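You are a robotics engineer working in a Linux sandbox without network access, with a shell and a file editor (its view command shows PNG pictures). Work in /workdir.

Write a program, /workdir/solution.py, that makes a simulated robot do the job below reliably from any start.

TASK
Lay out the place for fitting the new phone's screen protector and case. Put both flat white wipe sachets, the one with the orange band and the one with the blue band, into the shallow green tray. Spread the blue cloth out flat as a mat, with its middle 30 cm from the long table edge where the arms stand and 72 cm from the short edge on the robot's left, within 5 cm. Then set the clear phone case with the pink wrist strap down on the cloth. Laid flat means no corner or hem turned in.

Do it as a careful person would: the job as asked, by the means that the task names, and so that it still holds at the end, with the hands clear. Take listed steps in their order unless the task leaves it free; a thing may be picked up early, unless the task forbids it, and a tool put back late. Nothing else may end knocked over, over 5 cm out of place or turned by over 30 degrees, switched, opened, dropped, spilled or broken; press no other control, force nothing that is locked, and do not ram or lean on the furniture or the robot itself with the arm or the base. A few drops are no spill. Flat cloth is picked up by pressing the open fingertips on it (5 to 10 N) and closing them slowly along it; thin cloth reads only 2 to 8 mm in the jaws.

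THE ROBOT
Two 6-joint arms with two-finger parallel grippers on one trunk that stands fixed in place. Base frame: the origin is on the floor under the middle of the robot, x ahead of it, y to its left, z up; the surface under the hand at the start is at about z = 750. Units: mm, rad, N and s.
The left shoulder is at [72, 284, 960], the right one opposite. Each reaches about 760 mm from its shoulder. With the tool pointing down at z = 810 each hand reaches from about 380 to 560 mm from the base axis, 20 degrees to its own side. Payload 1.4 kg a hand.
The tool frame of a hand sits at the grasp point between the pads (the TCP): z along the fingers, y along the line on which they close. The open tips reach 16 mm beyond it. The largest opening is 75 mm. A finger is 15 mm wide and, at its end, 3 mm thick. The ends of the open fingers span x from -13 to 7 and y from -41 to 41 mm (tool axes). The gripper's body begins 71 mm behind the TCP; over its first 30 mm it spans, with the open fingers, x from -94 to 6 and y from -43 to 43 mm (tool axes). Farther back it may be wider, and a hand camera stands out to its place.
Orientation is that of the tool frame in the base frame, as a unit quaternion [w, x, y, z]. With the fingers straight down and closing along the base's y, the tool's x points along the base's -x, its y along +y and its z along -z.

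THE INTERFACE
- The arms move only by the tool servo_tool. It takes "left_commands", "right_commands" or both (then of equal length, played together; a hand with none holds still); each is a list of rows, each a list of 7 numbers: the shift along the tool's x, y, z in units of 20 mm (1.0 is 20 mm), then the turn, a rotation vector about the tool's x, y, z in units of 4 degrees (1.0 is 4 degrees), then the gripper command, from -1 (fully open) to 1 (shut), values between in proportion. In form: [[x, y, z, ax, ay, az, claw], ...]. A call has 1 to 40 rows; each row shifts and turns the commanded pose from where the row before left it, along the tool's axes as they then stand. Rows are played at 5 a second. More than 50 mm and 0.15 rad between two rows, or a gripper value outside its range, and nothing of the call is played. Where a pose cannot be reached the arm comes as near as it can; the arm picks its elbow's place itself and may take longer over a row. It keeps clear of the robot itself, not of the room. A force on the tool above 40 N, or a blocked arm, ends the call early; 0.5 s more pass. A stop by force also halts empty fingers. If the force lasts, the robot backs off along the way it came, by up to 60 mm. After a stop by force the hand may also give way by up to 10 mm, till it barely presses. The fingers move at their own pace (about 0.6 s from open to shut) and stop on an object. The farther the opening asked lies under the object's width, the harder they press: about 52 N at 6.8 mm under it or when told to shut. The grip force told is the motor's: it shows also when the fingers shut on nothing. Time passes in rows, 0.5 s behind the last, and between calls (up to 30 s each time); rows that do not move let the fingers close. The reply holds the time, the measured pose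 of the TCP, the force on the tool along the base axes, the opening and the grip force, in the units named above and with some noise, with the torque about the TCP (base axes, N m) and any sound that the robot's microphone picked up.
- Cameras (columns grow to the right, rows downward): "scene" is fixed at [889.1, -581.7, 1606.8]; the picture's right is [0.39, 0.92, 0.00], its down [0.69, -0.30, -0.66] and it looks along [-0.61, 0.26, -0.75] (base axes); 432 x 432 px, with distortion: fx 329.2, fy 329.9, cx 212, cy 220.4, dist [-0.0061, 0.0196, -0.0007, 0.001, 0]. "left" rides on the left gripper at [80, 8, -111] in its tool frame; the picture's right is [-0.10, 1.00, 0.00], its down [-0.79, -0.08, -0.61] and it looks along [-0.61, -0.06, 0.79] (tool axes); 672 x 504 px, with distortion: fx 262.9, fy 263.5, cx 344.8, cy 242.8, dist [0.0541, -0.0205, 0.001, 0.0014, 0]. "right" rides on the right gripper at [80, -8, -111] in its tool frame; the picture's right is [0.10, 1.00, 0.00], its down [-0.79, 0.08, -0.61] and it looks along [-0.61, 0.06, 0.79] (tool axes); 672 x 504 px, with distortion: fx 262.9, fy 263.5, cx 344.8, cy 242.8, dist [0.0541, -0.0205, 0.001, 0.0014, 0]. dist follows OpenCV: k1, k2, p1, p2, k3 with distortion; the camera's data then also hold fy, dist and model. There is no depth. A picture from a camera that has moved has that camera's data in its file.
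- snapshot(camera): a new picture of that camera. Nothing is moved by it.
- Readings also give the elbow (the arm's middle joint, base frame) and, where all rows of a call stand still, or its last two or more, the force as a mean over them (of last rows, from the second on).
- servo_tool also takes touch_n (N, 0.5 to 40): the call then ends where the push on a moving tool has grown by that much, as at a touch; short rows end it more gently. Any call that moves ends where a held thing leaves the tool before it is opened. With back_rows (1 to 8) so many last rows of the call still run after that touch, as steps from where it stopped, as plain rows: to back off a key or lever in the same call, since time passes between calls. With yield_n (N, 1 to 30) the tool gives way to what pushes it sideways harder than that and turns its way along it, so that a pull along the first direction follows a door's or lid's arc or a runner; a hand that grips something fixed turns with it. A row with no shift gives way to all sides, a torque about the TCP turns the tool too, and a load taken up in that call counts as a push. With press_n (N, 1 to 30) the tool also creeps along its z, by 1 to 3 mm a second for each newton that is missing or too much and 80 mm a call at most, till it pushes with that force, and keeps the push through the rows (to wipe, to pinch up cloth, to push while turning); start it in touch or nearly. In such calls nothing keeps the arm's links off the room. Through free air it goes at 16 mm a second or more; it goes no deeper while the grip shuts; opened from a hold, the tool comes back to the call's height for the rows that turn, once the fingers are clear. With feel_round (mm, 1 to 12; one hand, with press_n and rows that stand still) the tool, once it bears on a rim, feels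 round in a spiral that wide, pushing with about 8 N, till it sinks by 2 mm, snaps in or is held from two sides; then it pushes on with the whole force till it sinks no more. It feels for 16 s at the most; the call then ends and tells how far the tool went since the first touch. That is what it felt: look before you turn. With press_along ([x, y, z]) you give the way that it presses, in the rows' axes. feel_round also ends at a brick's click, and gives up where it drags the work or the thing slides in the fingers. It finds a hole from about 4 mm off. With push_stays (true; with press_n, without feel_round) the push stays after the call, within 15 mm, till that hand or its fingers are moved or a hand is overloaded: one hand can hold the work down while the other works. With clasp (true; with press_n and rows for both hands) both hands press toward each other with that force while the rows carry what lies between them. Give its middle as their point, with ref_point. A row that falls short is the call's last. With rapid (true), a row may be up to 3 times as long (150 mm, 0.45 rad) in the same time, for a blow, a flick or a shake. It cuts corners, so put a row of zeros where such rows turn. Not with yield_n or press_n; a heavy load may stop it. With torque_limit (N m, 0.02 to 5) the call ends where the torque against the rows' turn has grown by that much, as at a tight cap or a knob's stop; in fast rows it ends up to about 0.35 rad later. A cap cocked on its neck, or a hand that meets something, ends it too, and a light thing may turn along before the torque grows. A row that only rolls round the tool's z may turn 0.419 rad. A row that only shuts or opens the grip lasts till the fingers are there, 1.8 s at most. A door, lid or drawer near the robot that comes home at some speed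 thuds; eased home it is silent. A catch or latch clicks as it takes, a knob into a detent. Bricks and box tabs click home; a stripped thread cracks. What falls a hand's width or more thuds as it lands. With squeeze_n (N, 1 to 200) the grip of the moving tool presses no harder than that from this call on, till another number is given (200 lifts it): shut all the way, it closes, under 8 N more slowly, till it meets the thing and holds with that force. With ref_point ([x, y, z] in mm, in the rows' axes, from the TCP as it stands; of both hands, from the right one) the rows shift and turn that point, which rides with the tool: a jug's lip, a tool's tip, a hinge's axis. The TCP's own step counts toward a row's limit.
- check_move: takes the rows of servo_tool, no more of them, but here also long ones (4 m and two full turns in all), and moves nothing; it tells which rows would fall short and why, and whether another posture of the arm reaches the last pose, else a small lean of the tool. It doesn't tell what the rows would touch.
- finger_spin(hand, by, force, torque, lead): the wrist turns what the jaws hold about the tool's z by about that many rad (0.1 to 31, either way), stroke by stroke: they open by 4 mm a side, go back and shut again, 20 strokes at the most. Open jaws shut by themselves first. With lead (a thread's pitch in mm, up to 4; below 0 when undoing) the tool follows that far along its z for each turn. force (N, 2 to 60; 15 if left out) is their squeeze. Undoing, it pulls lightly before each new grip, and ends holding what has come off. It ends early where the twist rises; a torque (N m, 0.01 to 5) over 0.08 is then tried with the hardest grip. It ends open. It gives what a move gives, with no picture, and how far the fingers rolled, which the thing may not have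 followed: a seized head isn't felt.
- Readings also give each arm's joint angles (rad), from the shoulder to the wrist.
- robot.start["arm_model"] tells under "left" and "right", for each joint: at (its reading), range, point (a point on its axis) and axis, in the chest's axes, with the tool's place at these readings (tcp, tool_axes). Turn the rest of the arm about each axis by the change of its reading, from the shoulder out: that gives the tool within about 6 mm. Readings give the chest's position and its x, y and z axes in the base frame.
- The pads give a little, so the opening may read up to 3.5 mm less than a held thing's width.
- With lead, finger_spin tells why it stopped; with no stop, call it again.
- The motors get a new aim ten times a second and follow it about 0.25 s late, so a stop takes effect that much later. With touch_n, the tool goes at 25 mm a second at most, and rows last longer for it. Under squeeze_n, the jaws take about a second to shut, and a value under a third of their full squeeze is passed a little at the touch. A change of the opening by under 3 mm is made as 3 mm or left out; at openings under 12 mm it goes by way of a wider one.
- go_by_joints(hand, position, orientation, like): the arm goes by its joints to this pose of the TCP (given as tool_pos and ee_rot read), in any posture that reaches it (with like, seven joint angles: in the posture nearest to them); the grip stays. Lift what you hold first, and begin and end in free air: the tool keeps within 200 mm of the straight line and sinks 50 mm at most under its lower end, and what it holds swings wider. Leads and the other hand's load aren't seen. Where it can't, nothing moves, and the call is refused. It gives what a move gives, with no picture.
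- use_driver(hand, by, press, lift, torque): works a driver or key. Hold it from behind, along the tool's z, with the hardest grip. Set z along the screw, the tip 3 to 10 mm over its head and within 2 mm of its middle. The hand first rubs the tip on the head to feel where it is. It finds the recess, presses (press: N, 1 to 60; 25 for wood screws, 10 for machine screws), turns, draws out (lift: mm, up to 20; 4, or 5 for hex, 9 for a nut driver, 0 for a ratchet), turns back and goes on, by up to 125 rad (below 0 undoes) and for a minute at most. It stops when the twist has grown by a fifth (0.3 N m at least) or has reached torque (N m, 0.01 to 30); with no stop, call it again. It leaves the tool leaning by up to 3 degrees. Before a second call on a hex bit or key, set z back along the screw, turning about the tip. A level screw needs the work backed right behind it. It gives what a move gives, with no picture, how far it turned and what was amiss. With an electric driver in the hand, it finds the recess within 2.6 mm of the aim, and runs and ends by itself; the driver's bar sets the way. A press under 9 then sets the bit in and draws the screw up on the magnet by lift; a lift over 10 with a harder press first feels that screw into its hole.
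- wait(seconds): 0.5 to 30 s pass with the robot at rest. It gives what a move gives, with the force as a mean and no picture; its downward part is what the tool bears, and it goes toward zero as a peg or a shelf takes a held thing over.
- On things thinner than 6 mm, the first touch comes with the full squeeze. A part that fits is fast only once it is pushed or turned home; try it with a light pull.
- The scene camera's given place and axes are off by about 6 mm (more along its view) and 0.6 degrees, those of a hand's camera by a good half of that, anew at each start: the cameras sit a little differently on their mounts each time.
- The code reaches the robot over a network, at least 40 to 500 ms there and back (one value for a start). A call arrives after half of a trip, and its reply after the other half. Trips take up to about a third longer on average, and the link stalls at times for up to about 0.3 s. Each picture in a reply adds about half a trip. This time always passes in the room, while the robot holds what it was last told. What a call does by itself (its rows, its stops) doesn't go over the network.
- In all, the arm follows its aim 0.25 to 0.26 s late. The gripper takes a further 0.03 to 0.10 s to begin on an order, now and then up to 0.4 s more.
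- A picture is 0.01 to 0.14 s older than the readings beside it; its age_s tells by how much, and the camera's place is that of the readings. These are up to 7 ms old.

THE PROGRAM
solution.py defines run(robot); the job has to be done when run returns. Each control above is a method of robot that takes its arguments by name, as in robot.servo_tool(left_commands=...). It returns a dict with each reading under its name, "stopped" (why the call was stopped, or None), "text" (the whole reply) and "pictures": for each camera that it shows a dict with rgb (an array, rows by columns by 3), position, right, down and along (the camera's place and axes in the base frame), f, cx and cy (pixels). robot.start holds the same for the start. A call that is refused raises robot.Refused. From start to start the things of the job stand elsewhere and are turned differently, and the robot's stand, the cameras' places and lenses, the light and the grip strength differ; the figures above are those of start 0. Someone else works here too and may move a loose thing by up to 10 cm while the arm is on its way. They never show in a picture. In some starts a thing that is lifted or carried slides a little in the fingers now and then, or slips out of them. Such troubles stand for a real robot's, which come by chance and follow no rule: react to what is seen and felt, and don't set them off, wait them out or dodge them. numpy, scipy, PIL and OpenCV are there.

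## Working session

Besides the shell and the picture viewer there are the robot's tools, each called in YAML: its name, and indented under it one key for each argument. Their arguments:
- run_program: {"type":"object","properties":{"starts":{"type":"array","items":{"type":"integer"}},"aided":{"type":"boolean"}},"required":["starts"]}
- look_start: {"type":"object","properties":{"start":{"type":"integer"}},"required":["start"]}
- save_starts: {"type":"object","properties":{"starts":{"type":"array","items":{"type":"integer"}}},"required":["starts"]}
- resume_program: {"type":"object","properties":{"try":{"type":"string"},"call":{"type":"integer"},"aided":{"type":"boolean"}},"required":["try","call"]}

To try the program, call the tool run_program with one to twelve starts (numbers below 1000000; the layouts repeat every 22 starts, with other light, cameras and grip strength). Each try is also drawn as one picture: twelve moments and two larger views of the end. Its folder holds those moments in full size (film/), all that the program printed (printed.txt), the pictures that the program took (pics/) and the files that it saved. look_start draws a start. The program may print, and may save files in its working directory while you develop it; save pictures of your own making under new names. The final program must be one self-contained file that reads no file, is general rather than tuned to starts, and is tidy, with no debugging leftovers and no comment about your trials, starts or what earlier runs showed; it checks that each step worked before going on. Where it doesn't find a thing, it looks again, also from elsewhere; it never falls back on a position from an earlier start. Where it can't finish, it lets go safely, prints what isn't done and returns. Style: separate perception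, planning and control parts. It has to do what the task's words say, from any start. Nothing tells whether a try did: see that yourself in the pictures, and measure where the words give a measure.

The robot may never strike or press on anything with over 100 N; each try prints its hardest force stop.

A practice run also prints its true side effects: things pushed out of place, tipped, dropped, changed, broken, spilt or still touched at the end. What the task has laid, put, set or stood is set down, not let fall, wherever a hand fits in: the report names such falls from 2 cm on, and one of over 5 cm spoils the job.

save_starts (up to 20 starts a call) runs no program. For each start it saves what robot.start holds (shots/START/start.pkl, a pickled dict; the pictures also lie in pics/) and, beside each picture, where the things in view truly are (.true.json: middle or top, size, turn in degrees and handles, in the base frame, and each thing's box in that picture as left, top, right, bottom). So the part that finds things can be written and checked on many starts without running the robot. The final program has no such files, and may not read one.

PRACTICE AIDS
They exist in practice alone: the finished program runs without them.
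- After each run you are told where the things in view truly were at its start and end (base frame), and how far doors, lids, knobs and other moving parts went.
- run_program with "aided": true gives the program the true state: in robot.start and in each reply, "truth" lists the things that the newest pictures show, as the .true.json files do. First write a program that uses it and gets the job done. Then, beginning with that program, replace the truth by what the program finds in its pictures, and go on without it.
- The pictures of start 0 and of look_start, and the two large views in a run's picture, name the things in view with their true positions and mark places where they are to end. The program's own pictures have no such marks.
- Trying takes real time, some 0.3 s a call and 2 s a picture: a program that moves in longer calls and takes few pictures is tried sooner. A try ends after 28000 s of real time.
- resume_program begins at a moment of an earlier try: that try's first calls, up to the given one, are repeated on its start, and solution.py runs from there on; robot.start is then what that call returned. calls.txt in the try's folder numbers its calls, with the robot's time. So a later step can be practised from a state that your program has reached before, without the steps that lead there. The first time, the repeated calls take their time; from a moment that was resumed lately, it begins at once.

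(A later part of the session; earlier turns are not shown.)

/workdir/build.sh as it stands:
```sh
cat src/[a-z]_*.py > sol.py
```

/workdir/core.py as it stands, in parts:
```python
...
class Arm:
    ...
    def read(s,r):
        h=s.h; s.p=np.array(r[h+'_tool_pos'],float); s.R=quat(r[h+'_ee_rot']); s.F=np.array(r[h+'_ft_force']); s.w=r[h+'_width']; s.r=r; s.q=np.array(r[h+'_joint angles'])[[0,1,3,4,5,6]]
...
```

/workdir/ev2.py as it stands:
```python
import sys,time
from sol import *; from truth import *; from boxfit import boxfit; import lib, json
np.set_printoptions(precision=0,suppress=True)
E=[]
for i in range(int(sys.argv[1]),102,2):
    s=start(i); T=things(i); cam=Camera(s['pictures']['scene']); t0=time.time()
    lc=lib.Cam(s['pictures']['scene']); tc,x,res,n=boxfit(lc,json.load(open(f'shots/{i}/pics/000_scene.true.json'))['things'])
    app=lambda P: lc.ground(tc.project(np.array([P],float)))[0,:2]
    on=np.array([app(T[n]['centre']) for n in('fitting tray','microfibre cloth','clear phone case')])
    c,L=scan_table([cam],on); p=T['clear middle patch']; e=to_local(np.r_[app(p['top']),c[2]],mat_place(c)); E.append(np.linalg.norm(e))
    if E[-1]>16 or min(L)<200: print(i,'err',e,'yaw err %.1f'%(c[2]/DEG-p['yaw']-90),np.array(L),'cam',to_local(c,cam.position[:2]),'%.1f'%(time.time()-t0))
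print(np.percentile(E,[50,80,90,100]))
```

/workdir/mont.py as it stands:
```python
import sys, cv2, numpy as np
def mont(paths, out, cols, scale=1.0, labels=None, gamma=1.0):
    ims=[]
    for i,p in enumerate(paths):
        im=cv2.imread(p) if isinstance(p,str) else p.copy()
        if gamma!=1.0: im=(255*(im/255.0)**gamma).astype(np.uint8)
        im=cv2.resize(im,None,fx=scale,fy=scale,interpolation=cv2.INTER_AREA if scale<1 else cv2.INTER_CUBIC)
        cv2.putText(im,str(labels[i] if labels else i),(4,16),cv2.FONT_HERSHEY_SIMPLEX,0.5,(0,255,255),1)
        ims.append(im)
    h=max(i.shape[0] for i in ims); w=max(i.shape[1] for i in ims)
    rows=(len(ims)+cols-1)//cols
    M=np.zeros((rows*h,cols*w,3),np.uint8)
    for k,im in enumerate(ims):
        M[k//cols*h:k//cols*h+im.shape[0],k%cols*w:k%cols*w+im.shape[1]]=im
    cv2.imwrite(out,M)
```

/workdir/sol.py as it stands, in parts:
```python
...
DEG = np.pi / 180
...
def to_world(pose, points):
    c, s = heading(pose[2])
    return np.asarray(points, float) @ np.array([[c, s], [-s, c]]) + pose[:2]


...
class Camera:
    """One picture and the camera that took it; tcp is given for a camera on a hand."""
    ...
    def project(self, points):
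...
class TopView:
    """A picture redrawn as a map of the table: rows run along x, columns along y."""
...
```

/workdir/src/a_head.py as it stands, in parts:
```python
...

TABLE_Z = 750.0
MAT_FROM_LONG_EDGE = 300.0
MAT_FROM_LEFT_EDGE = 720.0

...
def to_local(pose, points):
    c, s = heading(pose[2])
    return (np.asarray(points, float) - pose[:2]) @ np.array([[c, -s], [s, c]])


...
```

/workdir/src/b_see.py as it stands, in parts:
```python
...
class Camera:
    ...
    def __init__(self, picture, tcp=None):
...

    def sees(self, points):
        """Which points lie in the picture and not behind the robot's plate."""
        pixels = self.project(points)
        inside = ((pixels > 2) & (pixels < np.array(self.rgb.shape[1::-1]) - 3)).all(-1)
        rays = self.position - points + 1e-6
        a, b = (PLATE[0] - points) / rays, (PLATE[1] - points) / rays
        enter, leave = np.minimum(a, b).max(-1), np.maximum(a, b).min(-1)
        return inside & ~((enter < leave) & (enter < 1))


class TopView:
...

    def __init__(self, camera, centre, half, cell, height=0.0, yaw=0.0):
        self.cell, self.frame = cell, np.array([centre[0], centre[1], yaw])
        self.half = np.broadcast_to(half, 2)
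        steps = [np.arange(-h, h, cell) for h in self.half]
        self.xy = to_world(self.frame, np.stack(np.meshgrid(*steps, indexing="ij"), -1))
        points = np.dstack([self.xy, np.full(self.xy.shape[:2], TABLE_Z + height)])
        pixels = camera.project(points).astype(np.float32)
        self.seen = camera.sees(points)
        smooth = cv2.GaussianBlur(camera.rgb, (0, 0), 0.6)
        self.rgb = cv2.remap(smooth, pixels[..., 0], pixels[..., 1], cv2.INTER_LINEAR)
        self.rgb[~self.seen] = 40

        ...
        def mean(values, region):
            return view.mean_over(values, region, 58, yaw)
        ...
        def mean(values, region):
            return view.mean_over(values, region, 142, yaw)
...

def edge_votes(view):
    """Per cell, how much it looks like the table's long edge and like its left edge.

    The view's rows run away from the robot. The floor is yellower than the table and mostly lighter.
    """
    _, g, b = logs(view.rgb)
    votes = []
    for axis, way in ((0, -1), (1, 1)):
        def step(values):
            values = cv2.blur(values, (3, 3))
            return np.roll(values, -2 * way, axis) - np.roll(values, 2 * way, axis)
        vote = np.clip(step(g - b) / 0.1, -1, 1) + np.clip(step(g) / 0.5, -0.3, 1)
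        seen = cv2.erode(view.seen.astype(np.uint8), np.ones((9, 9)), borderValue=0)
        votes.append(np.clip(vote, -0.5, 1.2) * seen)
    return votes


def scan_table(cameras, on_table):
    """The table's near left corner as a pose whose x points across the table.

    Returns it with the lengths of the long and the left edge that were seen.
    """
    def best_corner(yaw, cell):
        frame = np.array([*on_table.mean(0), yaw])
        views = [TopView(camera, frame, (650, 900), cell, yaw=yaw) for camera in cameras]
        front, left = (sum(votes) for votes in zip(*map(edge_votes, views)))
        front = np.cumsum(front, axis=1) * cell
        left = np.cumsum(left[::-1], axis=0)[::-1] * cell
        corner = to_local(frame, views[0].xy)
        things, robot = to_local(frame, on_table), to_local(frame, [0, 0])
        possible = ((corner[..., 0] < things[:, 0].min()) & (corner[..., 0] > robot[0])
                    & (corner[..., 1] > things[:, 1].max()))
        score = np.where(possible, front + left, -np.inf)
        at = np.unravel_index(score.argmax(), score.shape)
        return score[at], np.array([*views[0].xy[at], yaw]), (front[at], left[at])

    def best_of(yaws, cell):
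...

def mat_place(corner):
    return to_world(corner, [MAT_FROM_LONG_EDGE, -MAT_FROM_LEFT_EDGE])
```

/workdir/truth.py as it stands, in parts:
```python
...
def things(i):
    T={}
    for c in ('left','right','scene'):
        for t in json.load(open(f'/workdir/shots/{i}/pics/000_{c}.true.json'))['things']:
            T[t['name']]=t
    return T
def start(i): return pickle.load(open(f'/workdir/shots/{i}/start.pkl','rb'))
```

View /workdir/m.png

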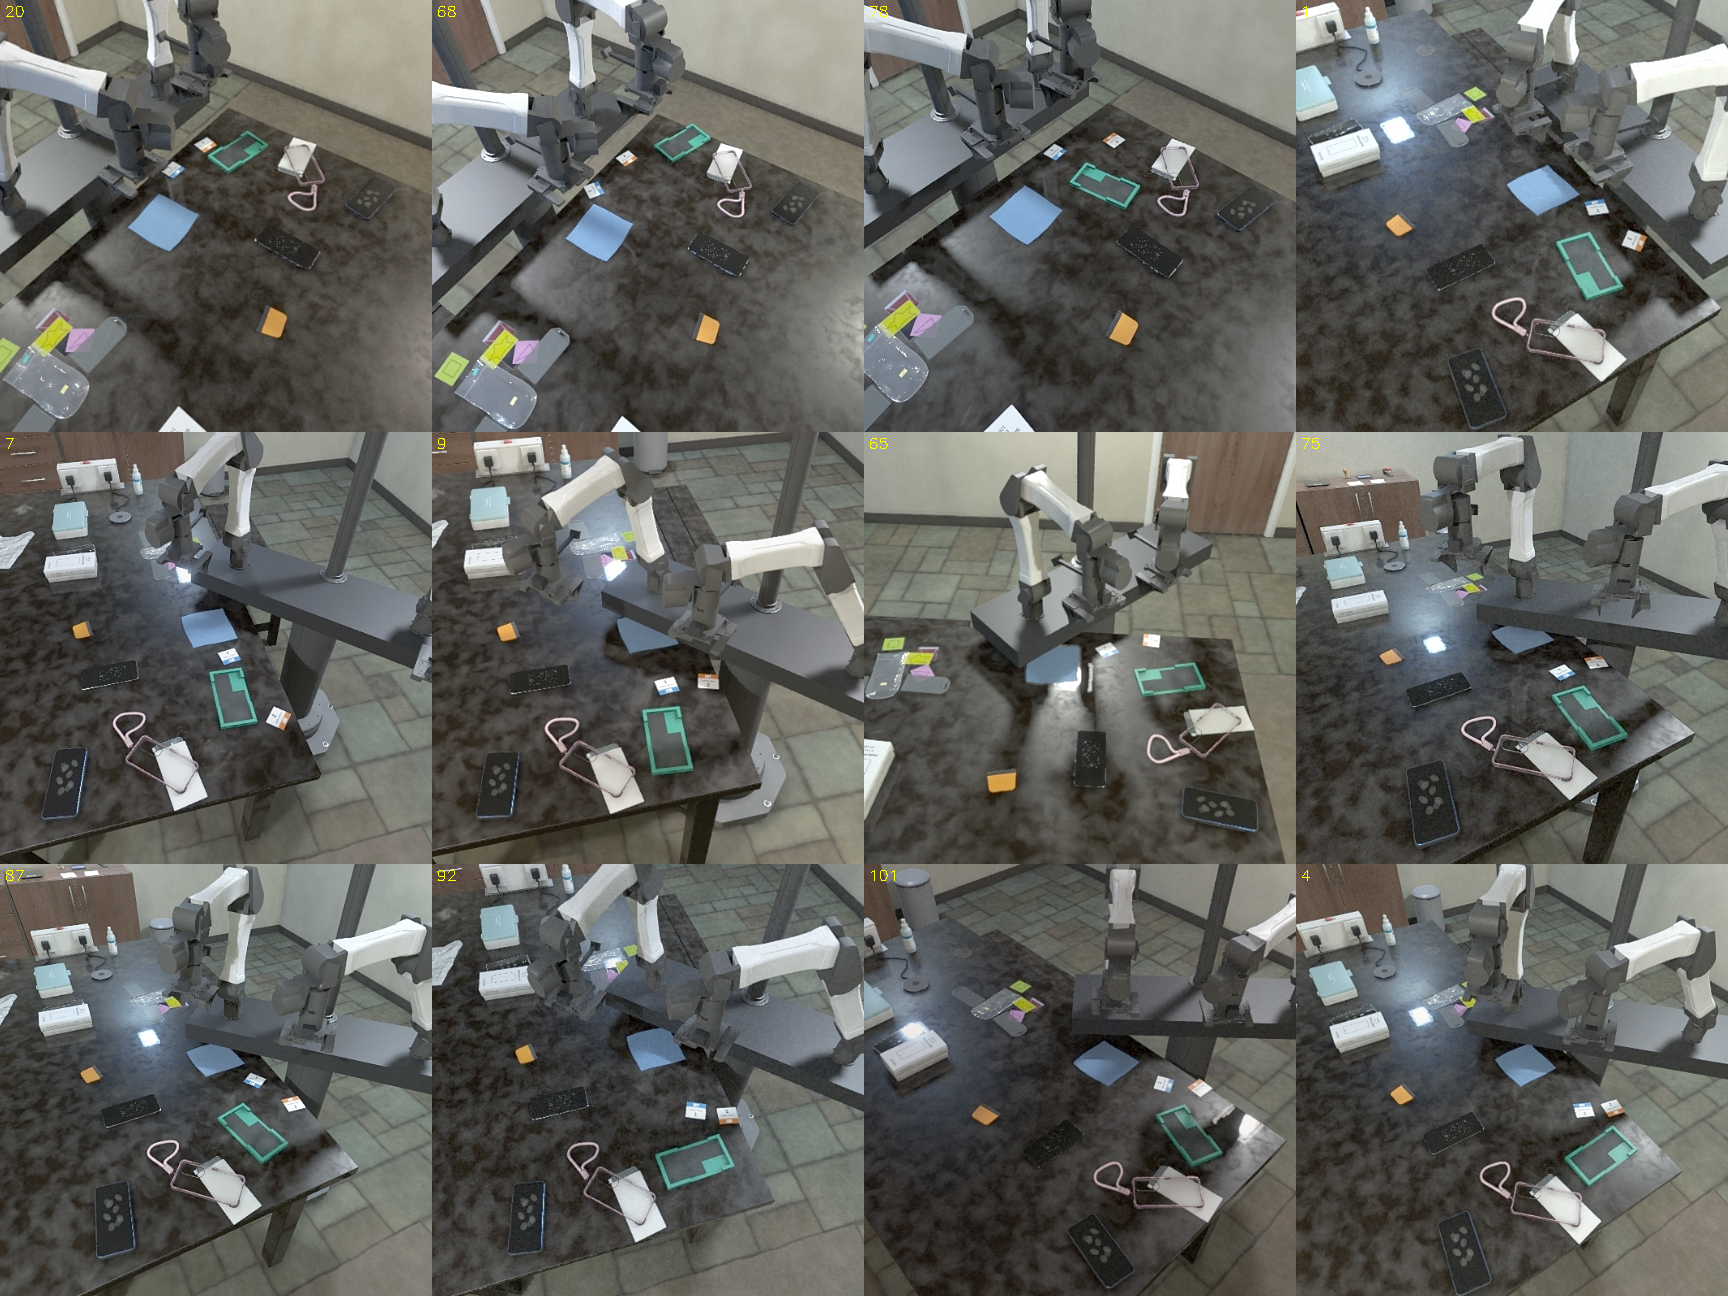

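```bash
cd /workdir && cat > v3.py <<'E'
import sys
from sol import *; from truth import *; from mont import mont
ims=[];lab=[]
for i in map(int,sys.argv[1].split(',')):
    s=start(i); T=things(i); p=T['clear middle patch']; yaw=(p['yaw']+90)*DEG
    fr=np.array([*p['top'][:2],yaw]); cam=Camera(s['pictures']['scene']); cam.sees=lambda P:(cam.project(P)>0).all(-1)&(cam.project(P)<431).all(-1)
    v=TopView(cam,to_world(fr,[-100,500]),(400,500),5,yaw=yaw)
    rgb=cv2.blur(v.rgb,(3,3)); r,g,b=np.moveaxis(rgb,-1,0)
    f=np.clip((g-b)*10+60,0,255)
    ims.append(np.vstack([(255*(v.rgb/255)**.65)[::-1,::-1,::-1],np.dstack([f]*3)[::-1,::-1]]).astype(np.uint8)); lab.append(i)
mont(ims,'m.png',8,labels=lab)
E
python3 v3.py 20,68,78,1,7,9,65,75,87,92,101,4,27,36,62,70,0,2,3,5,6,8,10,11
```

```text
(no output)
```

View /workdir/m.png

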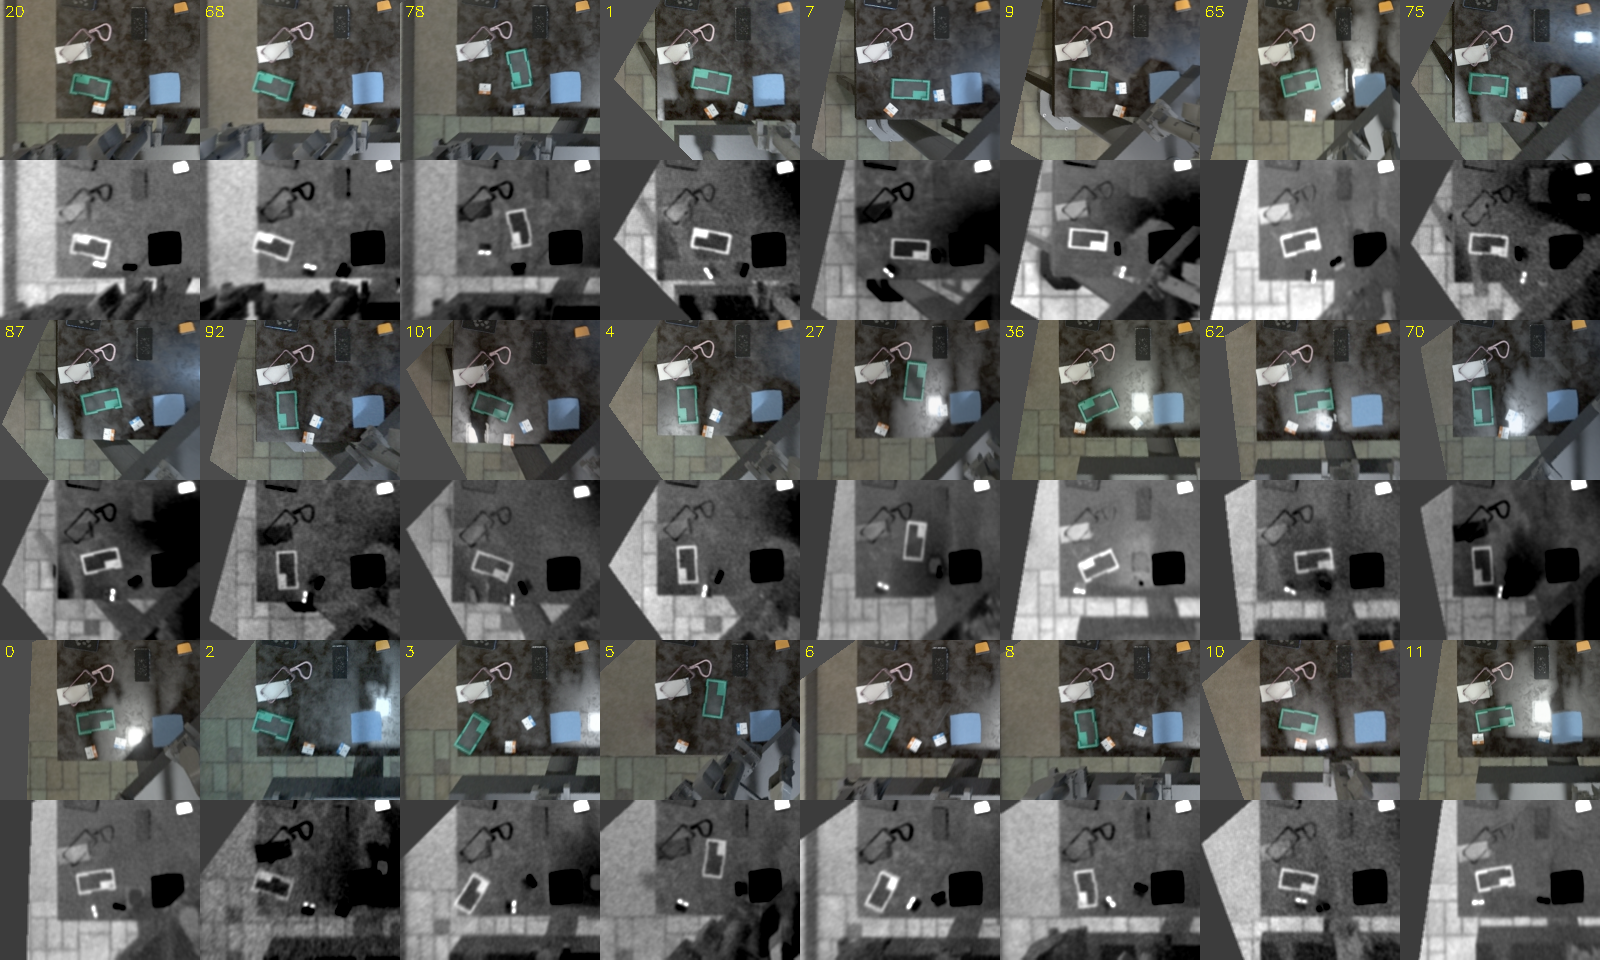

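```bash
cd /workdir && python3 - <<'E'
s=open('src/b_see.py').read()
a=s.index('def edge_votes'); b=s.index('def mat_place')
s=s[:a]+'''def scan_table(camera, on_table):
    """The table's near left corner as a pose whose x points across the table.

    The floor is yellower than the table top. Returns the corner with the lengths
    of the long and the left edge that were seen against the floor.
    """
    middle = on_table.mean(0)
    top = TopView(camera, middle, 150, 5.0, past_plate=True)
    table_yellow = np.median((top.rgb[..., 1] - top.rgb[..., 2])[top.seen])

    def best_corner(yaw, cell):
        view = TopView(camera, middle, (600, 750), cell, yaw=yaw, past_plate=True)
        r, g, b = np.moveaxis(cv2.GaussianBlur(view.rgb, (0, 0), 4 / cell), -1, 0)
        floor = np.clip((g - b - table_yellow - 2) / 7, 0, 1) * (np.abs(g - r) < 0.2 * g) * view.seen
        width = int(round(12 / cell))
        near = cv2.blur(floor, (2 * width + 1, 2 * width + 1))
        clear = cv2.erode(view.seen.astype(np.uint8), np.ones((4 * width + 1, 4 * width + 1)), borderValue=0)
        front = np.cumsum(clear * (np.roll(near, width, 0) - np.roll(near, -width, 0)), axis=1) * cell
        left = np.cumsum((clear * (np.roll(near, -width, 1) - np.roll(near, width, 1)))[::-1], axis=0)[::-1] * cell
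        floor_inside = np.cumsum(np.cumsum(floor[::-1], axis=0)[::-1], axis=1) * cell ** 2
        corner, things = to_local(view.frame, view.xy), to_local(view.frame, on_table)
        possible = ((corner[..., 0] < things[:, 0].min()) & (corner[..., 1] > things[:, 1].max())
                    & (corner[..., 0] > to_local(view.frame, [0, 0])[0]))
        score = np.where(possible, front + left - floor_inside / 60, -np.inf)
        at = np.unravel_index(score.argmax(), score.shape)
        return score[at], np.array([*view.xy[at], yaw]), (front[at], left[at])

    def best_of(yaws, cell):
        return max((best_corner(yaw, cell) for yaw in yaws), key=lambda found: found[0])
    rough = best_of(np.arange(-80, 81, 2) * DEG, 6.0)[1][2]
    _, corner, lengths = best_of(rough + np.arange(-2, 2.1, 0.25) * DEG, 3.0)
    # An edge that faces the camera is outlined by the underside of the top.
    eye = to_local(corner, camera.position[:2])
    overhang = np.array([min(eye[0], 0), max(eye[1], 0)]) * TABLE_THICKNESS / (camera.position[2] - TABLE_Z)
    return np.array([*to_world(corner, -overhang), corner[2]]), lengths


'''+s[b:]
s=s.replace("def __init__(self, camera, centre, half, cell, height=0.0, yaw=0.0):","def __init__(self, camera, centre, half, cell, height=0.0, yaw=0.0, past_plate=False):")
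s=s.replace("self.seen = camera.sees(points)","self.seen = camera.frames(points) if past_plate else camera.sees(points)")
s=s.replace('''    def sees(self, points):
        """Which points lie in the picture and not behind the robot's plate."""
        pixels = self.project(points)
        inside = ((pixels > 2) & (pixels < np.array(self.rgb.shape[1::-1]) - 3)).all(-1)
''','''    def frames(self, points):
        pixels = self.project(points)
        return ((pixels > 2) & (pixels < np.array(self.rgb.shape[1::-1]) - 3)).all(-1)

    def sees(self, points):
        """Which points lie in the picture and not behind the robot's plate."""
''').replace("return inside & ~(","return self.frames(points) & ~(")
open('src/b_see.py','w').write(s)
s=open('src/a_head.py').read()
s=s.replace("TABLE_Z = 750.0\n","TABLE_Z = 750.0\nTABLE_THICKNESS = 20.0\n")
open('src/a_head.py','w').write(s)
E
sed -i 's/scan_table(\[cam\],on)/scan_table(cam,on)/; s/E\[-1\]>16 or min(L)<200/E[-1]>13 or min(L)<120/' ev2.py; sh build.sh; export OMP_NUM_THREADS=1; (python3 ev2.py 0 > o1.txt &  python3 ev2.py 1 > o2.txt; wait); cat o1.txt o2.txt
```

```text
6 err [  3. -14.] yaw err -0.5 [443. 354.] cam [ 865. -859.] 1.1
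8 err [  5. -14.] yaw err -0.2 [506. 445.] cam [ 721. -812.] 1.1
12 err [ 142. -142.] yaw err 11.2 [110.  63.] cam [ 927. -308.] 1.1
16 err [  93. -222.] yaw err 27.0 [ 62. 107.] cam [1010.  128.] 1.1
18 err [ 343. -398.] yaw err 53.8 [41. 27.] cam [1167.  110.] 1.2
22 err [  87. -221.] yaw err 31.5 [ 53. 130.] cam [1093.  -31.] 1.2
28 err [ 14. -20.] yaw err 1.0 [493. 430.] cam [ 984. -359.] 1.0
34 err [ 1. -8.] yaw err 0.0 [ 93. 203.] cam [751. 251.] 1.1
38 err [-11. -11.] yaw err -0.2 [189. 400.] cam [746.  -2.] 1.1
42 err [-15.   4.] yaw err -0.8 [466. 327.] cam [ 940. -754.] 1.1
48 err [  6. -14.] yaw err -0.5 [271. 395.] cam [ 926. -121.] 1.1
50 err [  4. -15.] yaw err -1.2 [498. 409.] cam [ 899. -416.] 1.1
52 err [  8. -22.] yaw err -0.8 [512. 299.] cam [1023. -525.] 1.0
54 err [ -1. -14.] yaw err -1.2 [401. 330.] cam [ 847. -695.] 1.1
66 err [  5. -22.] yaw err 0.0 [214. 348.] cam [770. -45.] 1.1
70 err [-10. -15.] yaw err -0.5 [200. 354.] cam [ 817. -161.] 1.1
76 err [ 13. -16.] yaw err 0.5 [495. 327.] cam [1010. -471.] 1.1
86 err [ 11. -12.] yaw err -0.2 [474. 427.] cam [1226. -143.] 1.1
90 err [  5. -15.] yaw err -1.2 [373. 293.] cam [ 987. -544.] 1.1
92 err [-6.  0.] yaw err -0.2 [ 71. 324.] cam [390. 169.] 1.1
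100 err [ 124. -172.] yaw err 18.2 [123.  32.] cam [403. 306.] 1.1
[ 11.  17.  24. 526.]
9 err [ 142. -169.] yaw err 12.8 [91. 14.] cam [532. 635.] 1.1
13 err [ 168. -211.] yaw err 28.8 [59. 59.] cam [733. 116.] 1.1
21 err [ -46. -213.] yaw err -32.2 [181.  21.] cam [-232.  735.] 1.1
27 err [ -8. -12.] yaw err -0.5 [280. 419.] cam [ 923. -301.] 1.1
29 err [-16.  -5.] yaw err -1.8 [367. 387.] cam [ 977. -472.] 1.0
31 err [  7. -15.] yaw err -1.0 [269. 347.] cam [ 957. -520.] 1.1
35 err [  8. -12.] yaw err 0.5 [192. 261.] cam [1117.   91.] 1.1
41 err [ 171. -132.] yaw err 5.0 [103.  31.] cam [1038.   78.] 1.1
43 err [  5. -22.] yaw err -0.5 [107. 116.] cam [-119.  263.] 1.1
51 err [  4. -13.] yaw err -0.5 [331. 346.] cam [ 887. -740.] 1.1
53 err [15. 15.] yaw err 1.2 [187. 205.] cam [153. 605.] 1.1
55 err [ 442. -543.] yaw err 82.0 [-47.  -5.] cam [  511. -1126.] 1.1
57 err [  5. -13.] yaw err -1.0 [226. 347.] cam [645.  84.] 1.0
63 err [ -1. -14.] yaw err -0.5 [405. 505.] cam [ 816. -379.] 1.1
67 err [  3. -17.] yaw err -0.2 [440. 360.] cam [864. -68.] 1.1
73 err [  0. -13.] yaw err 0.2 [284. 488.] cam [862.  70.] 1.1
75 err [ 116. -171.] yaw err 20.0 [85. 56.] cam [864. 277.] 1.2
81 err [  3. -15.] yaw err -0.5 [461. 382.] cam [ 873. -617.] 1.1
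85 err [ 167. -120.] yaw err 6.0 [99. 19.] cam [ 887. -229.] 1.0
89 err [ 138. -165.] yaw err 16.2 [157.  66.] cam [ 835. -256.] 1.0
97 err [128. -45.] yaw err 13.2 [166. 212.] cam [1271.  -24.] 1.2
[ 10.  21. 215. 701.]
```

```bash
cd /workdir && cat > v3.py <<'E'
import sys
from sol import *; from truth import *; from mont import mont
ims=[];lab=[]
for i in map(int,sys.argv[1].split(',')):
    s=start(i); T=things(i); p=T['clear middle patch']; yaw=(p['yaw']+90)*DEG
    cam=Camera(s['pictures']['scene']); middle=np.mean([T[n]['centre'][:2] for n in('fitting tray','microfibre cloth','clear phone case')],0)
    top = TopView(cam, middle, 150, 5.0, past_plate=True); ty=np.median((top.rgb[..., 1] - top.rgb[..., 2])[top.seen])
    v=TopView(cam,middle,(600,750),6,yaw=yaw,past_plate=True)
    r, g, b = np.moveaxis(cv2.GaussianBlur(v.rgb, (0, 0), 4 / 6), -1, 0)
    f = 255*np.clip((g - b - ty - 2) / 7, 0, 1) * (np.abs(g - r) < 0.2 * g) * v.seen
    ims.append(np.vstack([(255*(v.rgb/255)**.65)[::-1,::-1,::-1],np.dstack([f]*3)[::-1,::-1]]).astype(np.uint8)); lab.append(i)
mont(ims,'m.png',6,labels=lab)
E
python3 v3.py 12,16,18,22,100,9,13,21,41,55,75,97
```

```text
(no output)
```

View /workdir/m.png

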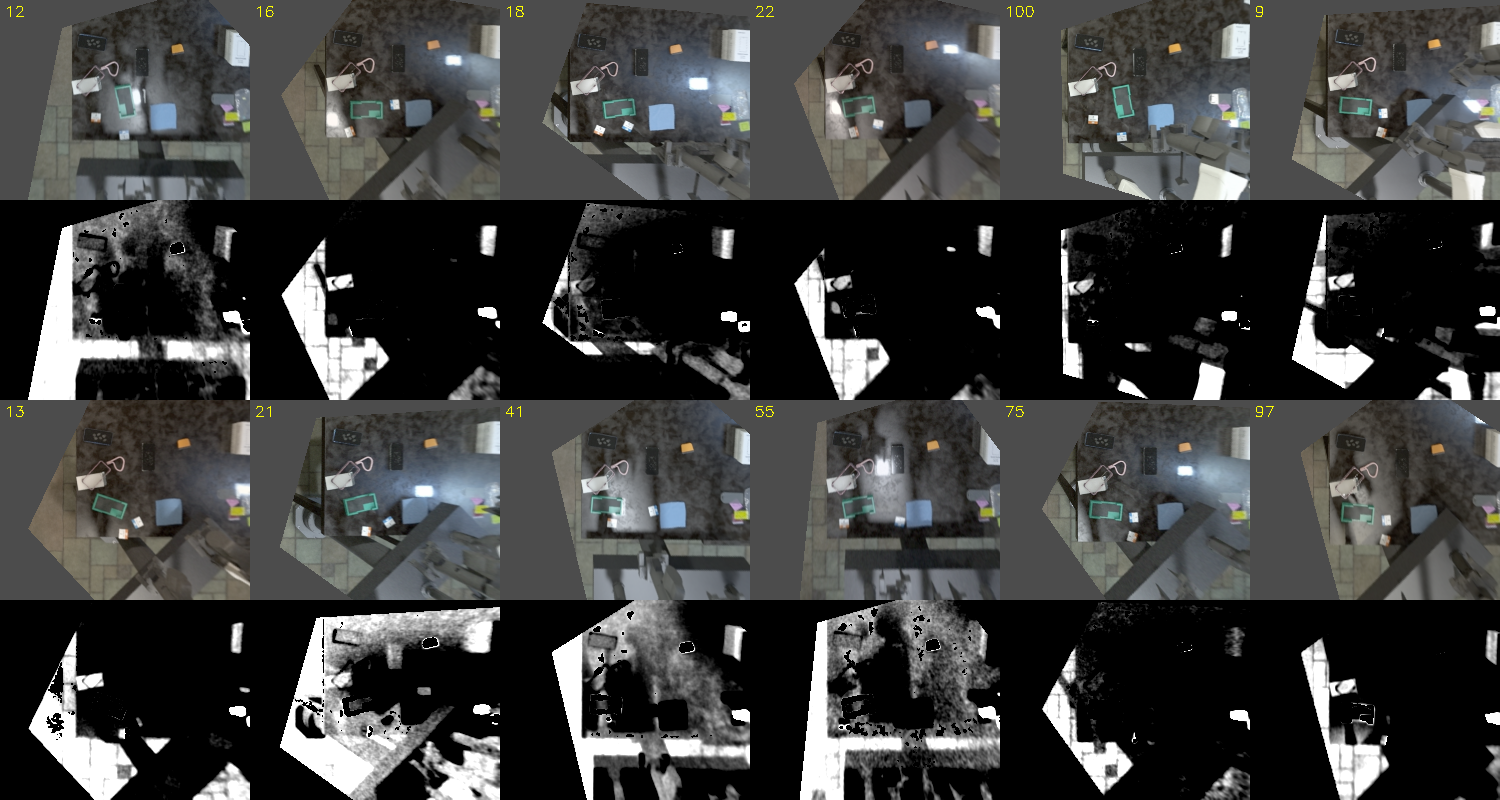

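```bash
cd /workdir && python3 - <<'E'
s=open('src/b_see.py').read()
a=s.index('def scan_table'); b=s.index('    def best_of(')
s=s[:a]+'''def edge_votes(view):
    """Per cell, how much it looks like the table's long edge and like its left edge.

    The view's rows run away from the robot. The floor is yellower than the table and mostly lighter.
    """
    width = int(round(9 / view.cell))
    r, g, b = np.moveaxis(cv2.blur(view.rgb, (2 * width + 1, 2 * width + 1)), -1, 0)
    plain = view.seen & (np.abs(g - r) < 0.2 * g + 5) & (b - g < 0.2 * g + 5)
    votes = []
    for axis, outwards in ((0, -width), (1, width)):
        def step(values):
            return np.roll(values, -outwards, axis) - np.roll(values, outwards, axis)
        vote = np.clip(step(g - b) / 9, -0.5, 0.7) + np.clip(step(np.log(g + 20)) / 1.5, -0.1, 0.3)
        votes.append(vote * cv2.erode(plain.astype(np.uint8), np.ones((2 * width + 3,) * 2), borderValue=0))
    return votes


def scan_table(camera, on_table):
    """The table's near left corner as a pose whose x points across the table.

    Returns it with the lengths of the long and the left edge that were seen.
    """
    def best_corner(yaw, cell):
        view = TopView(camera, on_table.mean(0), (600, 800), cell, yaw=yaw, past_plate=True)
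        front, left = edge_votes(view)
        front = np.cumsum(front, axis=1) * cell
        left = np.cumsum(left[::-1], axis=0)[::-1] * cell
        corner, things = to_local(view.frame, view.xy), to_local(view.frame, on_table)
        margin = np.stack([things[:, 0].min() - corner[..., 0], corner[..., 1] - things[:, 1].max()])
        possible = (margin > 0).all(0) & (corner[..., 0] > to_local(view.frame, [0, 0])[0])
        # Walls and other furniture draw lines too, but farther out.
        score = np.where(possible, 400 * (np.tanh(front / 400) + np.tanh(left / 400)) - 0.4 * margin.sum(0), -np.inf)
        at = np.unravel_index(score.argmax(), score.shape)
        return score[at], np.array([*view.xy[at], yaw]), (front[at], left[at])

'''+s[b:]
s=s.replace("np.arange(-80, 81, 2) * DEG, 6.0","np.arange(-80, 81, 2) * DEG, 6.0")
open('src/b_see.py','w').write(s)
E
sed -i 's/E\[-1\]>13 or min(L)<120/E[-1]>17 or min(L)<110/' ev2.py; sh build.sh; export OMP_NUM_THREADS=1; (python3 ev2.py 0 > o1.txt &  python3 ev2.py 1 > o2.txt; wait); cat o1.txt o2.txt
```

```text
8 err [  8. -15.] yaw err 0.2 [760. 530.] cam [ 716. -815.] 1.3
14 err [66. -3.] yaw err 2.0 [241. 288.] cam [178. 233.] 1.3
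18 err [  5. -57.] yaw err 0.0 [459.  69.] cam [662. 569.] 1.3
28 err [ 11. -16.] yaw err 1.0 [714. 583.] cam [ 987. -363.] 1.2
34 err [19. -8.] yaw err 1.8 [281. 257.] cam [763. 238.] 1.4
52 err [  9. -17.] yaw err -0.2 [780. 376.] cam [1024. -537.] 1.2
66 err [ 12. -20.] yaw err 0.5 [291. 373.] cam [769. -51.] 1.3
76 err [ 15. -11.] yaw err 0.8 [731. 414.] cam [1009. -478.] 1.2
82 err [-25.   3.] yaw err -1.8 [340. 460.] cam [ 909. -120.] 1.3
92 err [ 78. -15.] yaw err 5.5 [248. 211.] cam [395. 171.] 1.3
[11. 17. 21. 79.]
9 err [95.  4.] yaw err -1.2 [264. 350.] cam [282. 517.] 1.3
21 err [ 13. -18.] yaw err 0.8 [306. 316.] cam [479. 654.] 1.3
43 err [  8. -21.] yaw err -0.5 [341. 182.] cam [-123.  262.] 1.2
49 err [-19.   4.] yaw err -1.5 [485. 682.] cam [ 862. -473.] 1.2
53 err [126.  21.] yaw err 0.0 [182. 271.] cam [ 13. 596.] 1.2
65 err [-24.   2.] yaw err -1.5 [490. 520.] cam [1218. -381.] 1.2
75 err [214.  36.] yaw err 18.8 [143. 228.] cam [747.  85.] 1.3
89 err [ 15. -15.] yaw err 1.2 [589. 501.] cam [ 859. -242.] 1.3
97 err [119. -44.] yaw err 13.2 [235. 327.] cam [1280.  -25.] 1.3
101 err [84. 10.] yaw err 3.2 [266. 194.] cam [948. 127.] 1.2
[ 10.  15.  24. 217.]
```

```bash
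cd /workdir && python3 - <<'E'
s=open('src/b_see.py').read()
s=s.replace("def edge_votes(view):","def edge_votes(view, table_yellow):")
s=s.replace('''    votes = []
    for axis, outwards''','''    floor = np.clip((g - b - table_yellow - 2) / 6, 0, 1)
    votes = []
    for axis, outwards''')
s=s.replace('''        votes.append(vote * cv2''','''        vote -= 0.8 * np.roll(floor, 3 * outwards, axis)
        votes.append(vote * cv2''')
s=s.replace('''    def best_corner(yaw, cell):
        view = TopView(camera, on_table.mean(0), (600, 800), cell, yaw=yaw, past_plate=True)
        front, left = edge_votes(view)
''','''    top = TopView(camera, on_table.mean(0), 160, 5.0)
    r, g, b = cv2.blur(top.rgb, (3, 3))[top.seen].T
    table_yellow = np.percentile((g - b)[np.abs(g - r) < 0.2 * g + 5], 80)

    def best_corner(yaw, cell):
        view = TopView(camera, on_table.mean(0), (600, 700), cell, yaw=yaw, past_plate=True)
        front, left = edge_votes(view, table_yellow)
''')
open('src/b_see.py','w').write(s)
E
sh build.sh; export OMP_NUM_THREADS=1; (python3 ev2.py 0 > o1.txt &  python3 ev2.py 1 > o2.txt; wait); cat o1.txt o2.txt
```

```text
14 err [60. -4.] yaw err 0.0 [189. 324.] cam [150. 231.] 1.0
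18 err [ 5. 85.] yaw err 0.0 [455.  93.] cam [662. 427.] 1.1
22 err [16.  8.] yaw err 2.2 [249. 169.] cam [824. 112.] 1.1
34 err [18. -7.] yaw err 1.5 [273. 260.] cam [760. 239.] 1.1
52 err [  7. -16.] yaw err -0.5 [690. 360.] cam [1025. -534.] 1.0
66 err [ 14. -19.] yaw err 0.8 [270. 365.] cam [770. -54.] 1.2
76 err [ 15. -13.] yaw err 0.8 [676. 395.] cam [1009. -476.] 1.1
92 err [71. -6.] yaw err 3.5 [164. 270.] cam [371. 168.] 1.2
[10. 17. 19. 85.]
9 err [89.  5.] yaw err -1.2 [239. 296.] cam [288. 516.] 1.1
21 err [ 15. -19.] yaw err 1.0 [236. 234.] cam [483. 655.] 1.1
43 err [  8. -20.] yaw err -0.5 [275. 183.] cam [-123.  261.] 1.0
49 err [-18.   3.] yaw err -1.2 [457. 675.] cam [ 862. -473.] 1.0
53 err [128.  21.] yaw err -0.5 [154. 269.] cam [ -0. 594.] 1.1
75 err [ 261. -149.] yaw err 44.2 [153. 241.] cam [998. -96.] 1.1
89 err [ 15. -14.] yaw err 1.2 [572. 476.] cam [ 859. -243.] 1.2
97 err [118. -46.] yaw err 13.5 [189. 282.] cam [1284.  -27.] 1.1
[ 10.  15.  21. 300.]
```

```bash
cd /workdir && python3 - <<'E'
from mont import *
L=['9/pics/000_left','9/pics/000_right','14/pics/000_left','53/pics/000_left']
mont([f'shots/{i}.png' for i in L],'m.png',2,1.0,L,gamma=.65)
E
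```

```text
(no output)
```

View /workdir/m.png

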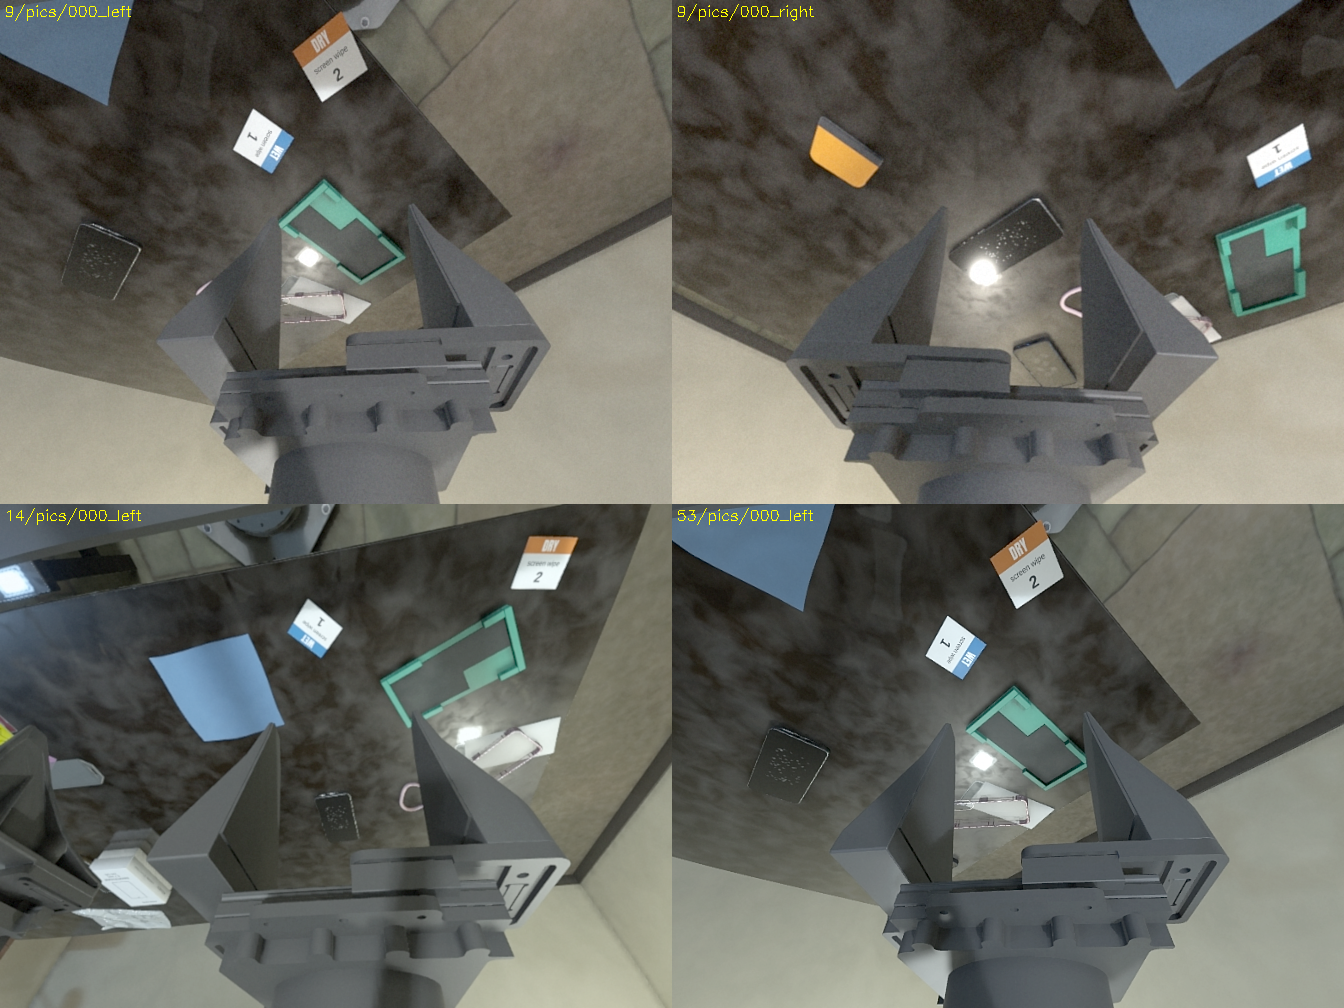

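```bash
cd /workdir && ls runs/010_start1/pics | grep png | tr '\n' ' ' && python3 - <<'E'
from mont import *
import glob
f=sorted(glob.glob('runs/010_start1/pics/*left.png'))[2:6]
mont([cv2.imread(x)[:380] for x in f],'m.png',2,1.2,f,gamma=.75)
E
```

```text
000_left.png 000_right.png 000_scene.png 003_left.png 007_left.png 010_left.png 013_left.png 015_left.png 016_scene.png 018_left.png 019_scene.png 021_left.png 022_scene.png 024_left.png 025_scene.png 027_left.png 029_scene.png 031_left.png 032_scene.png 034_left.png 035_scene.png 038_left.png 039_scene.png 
```

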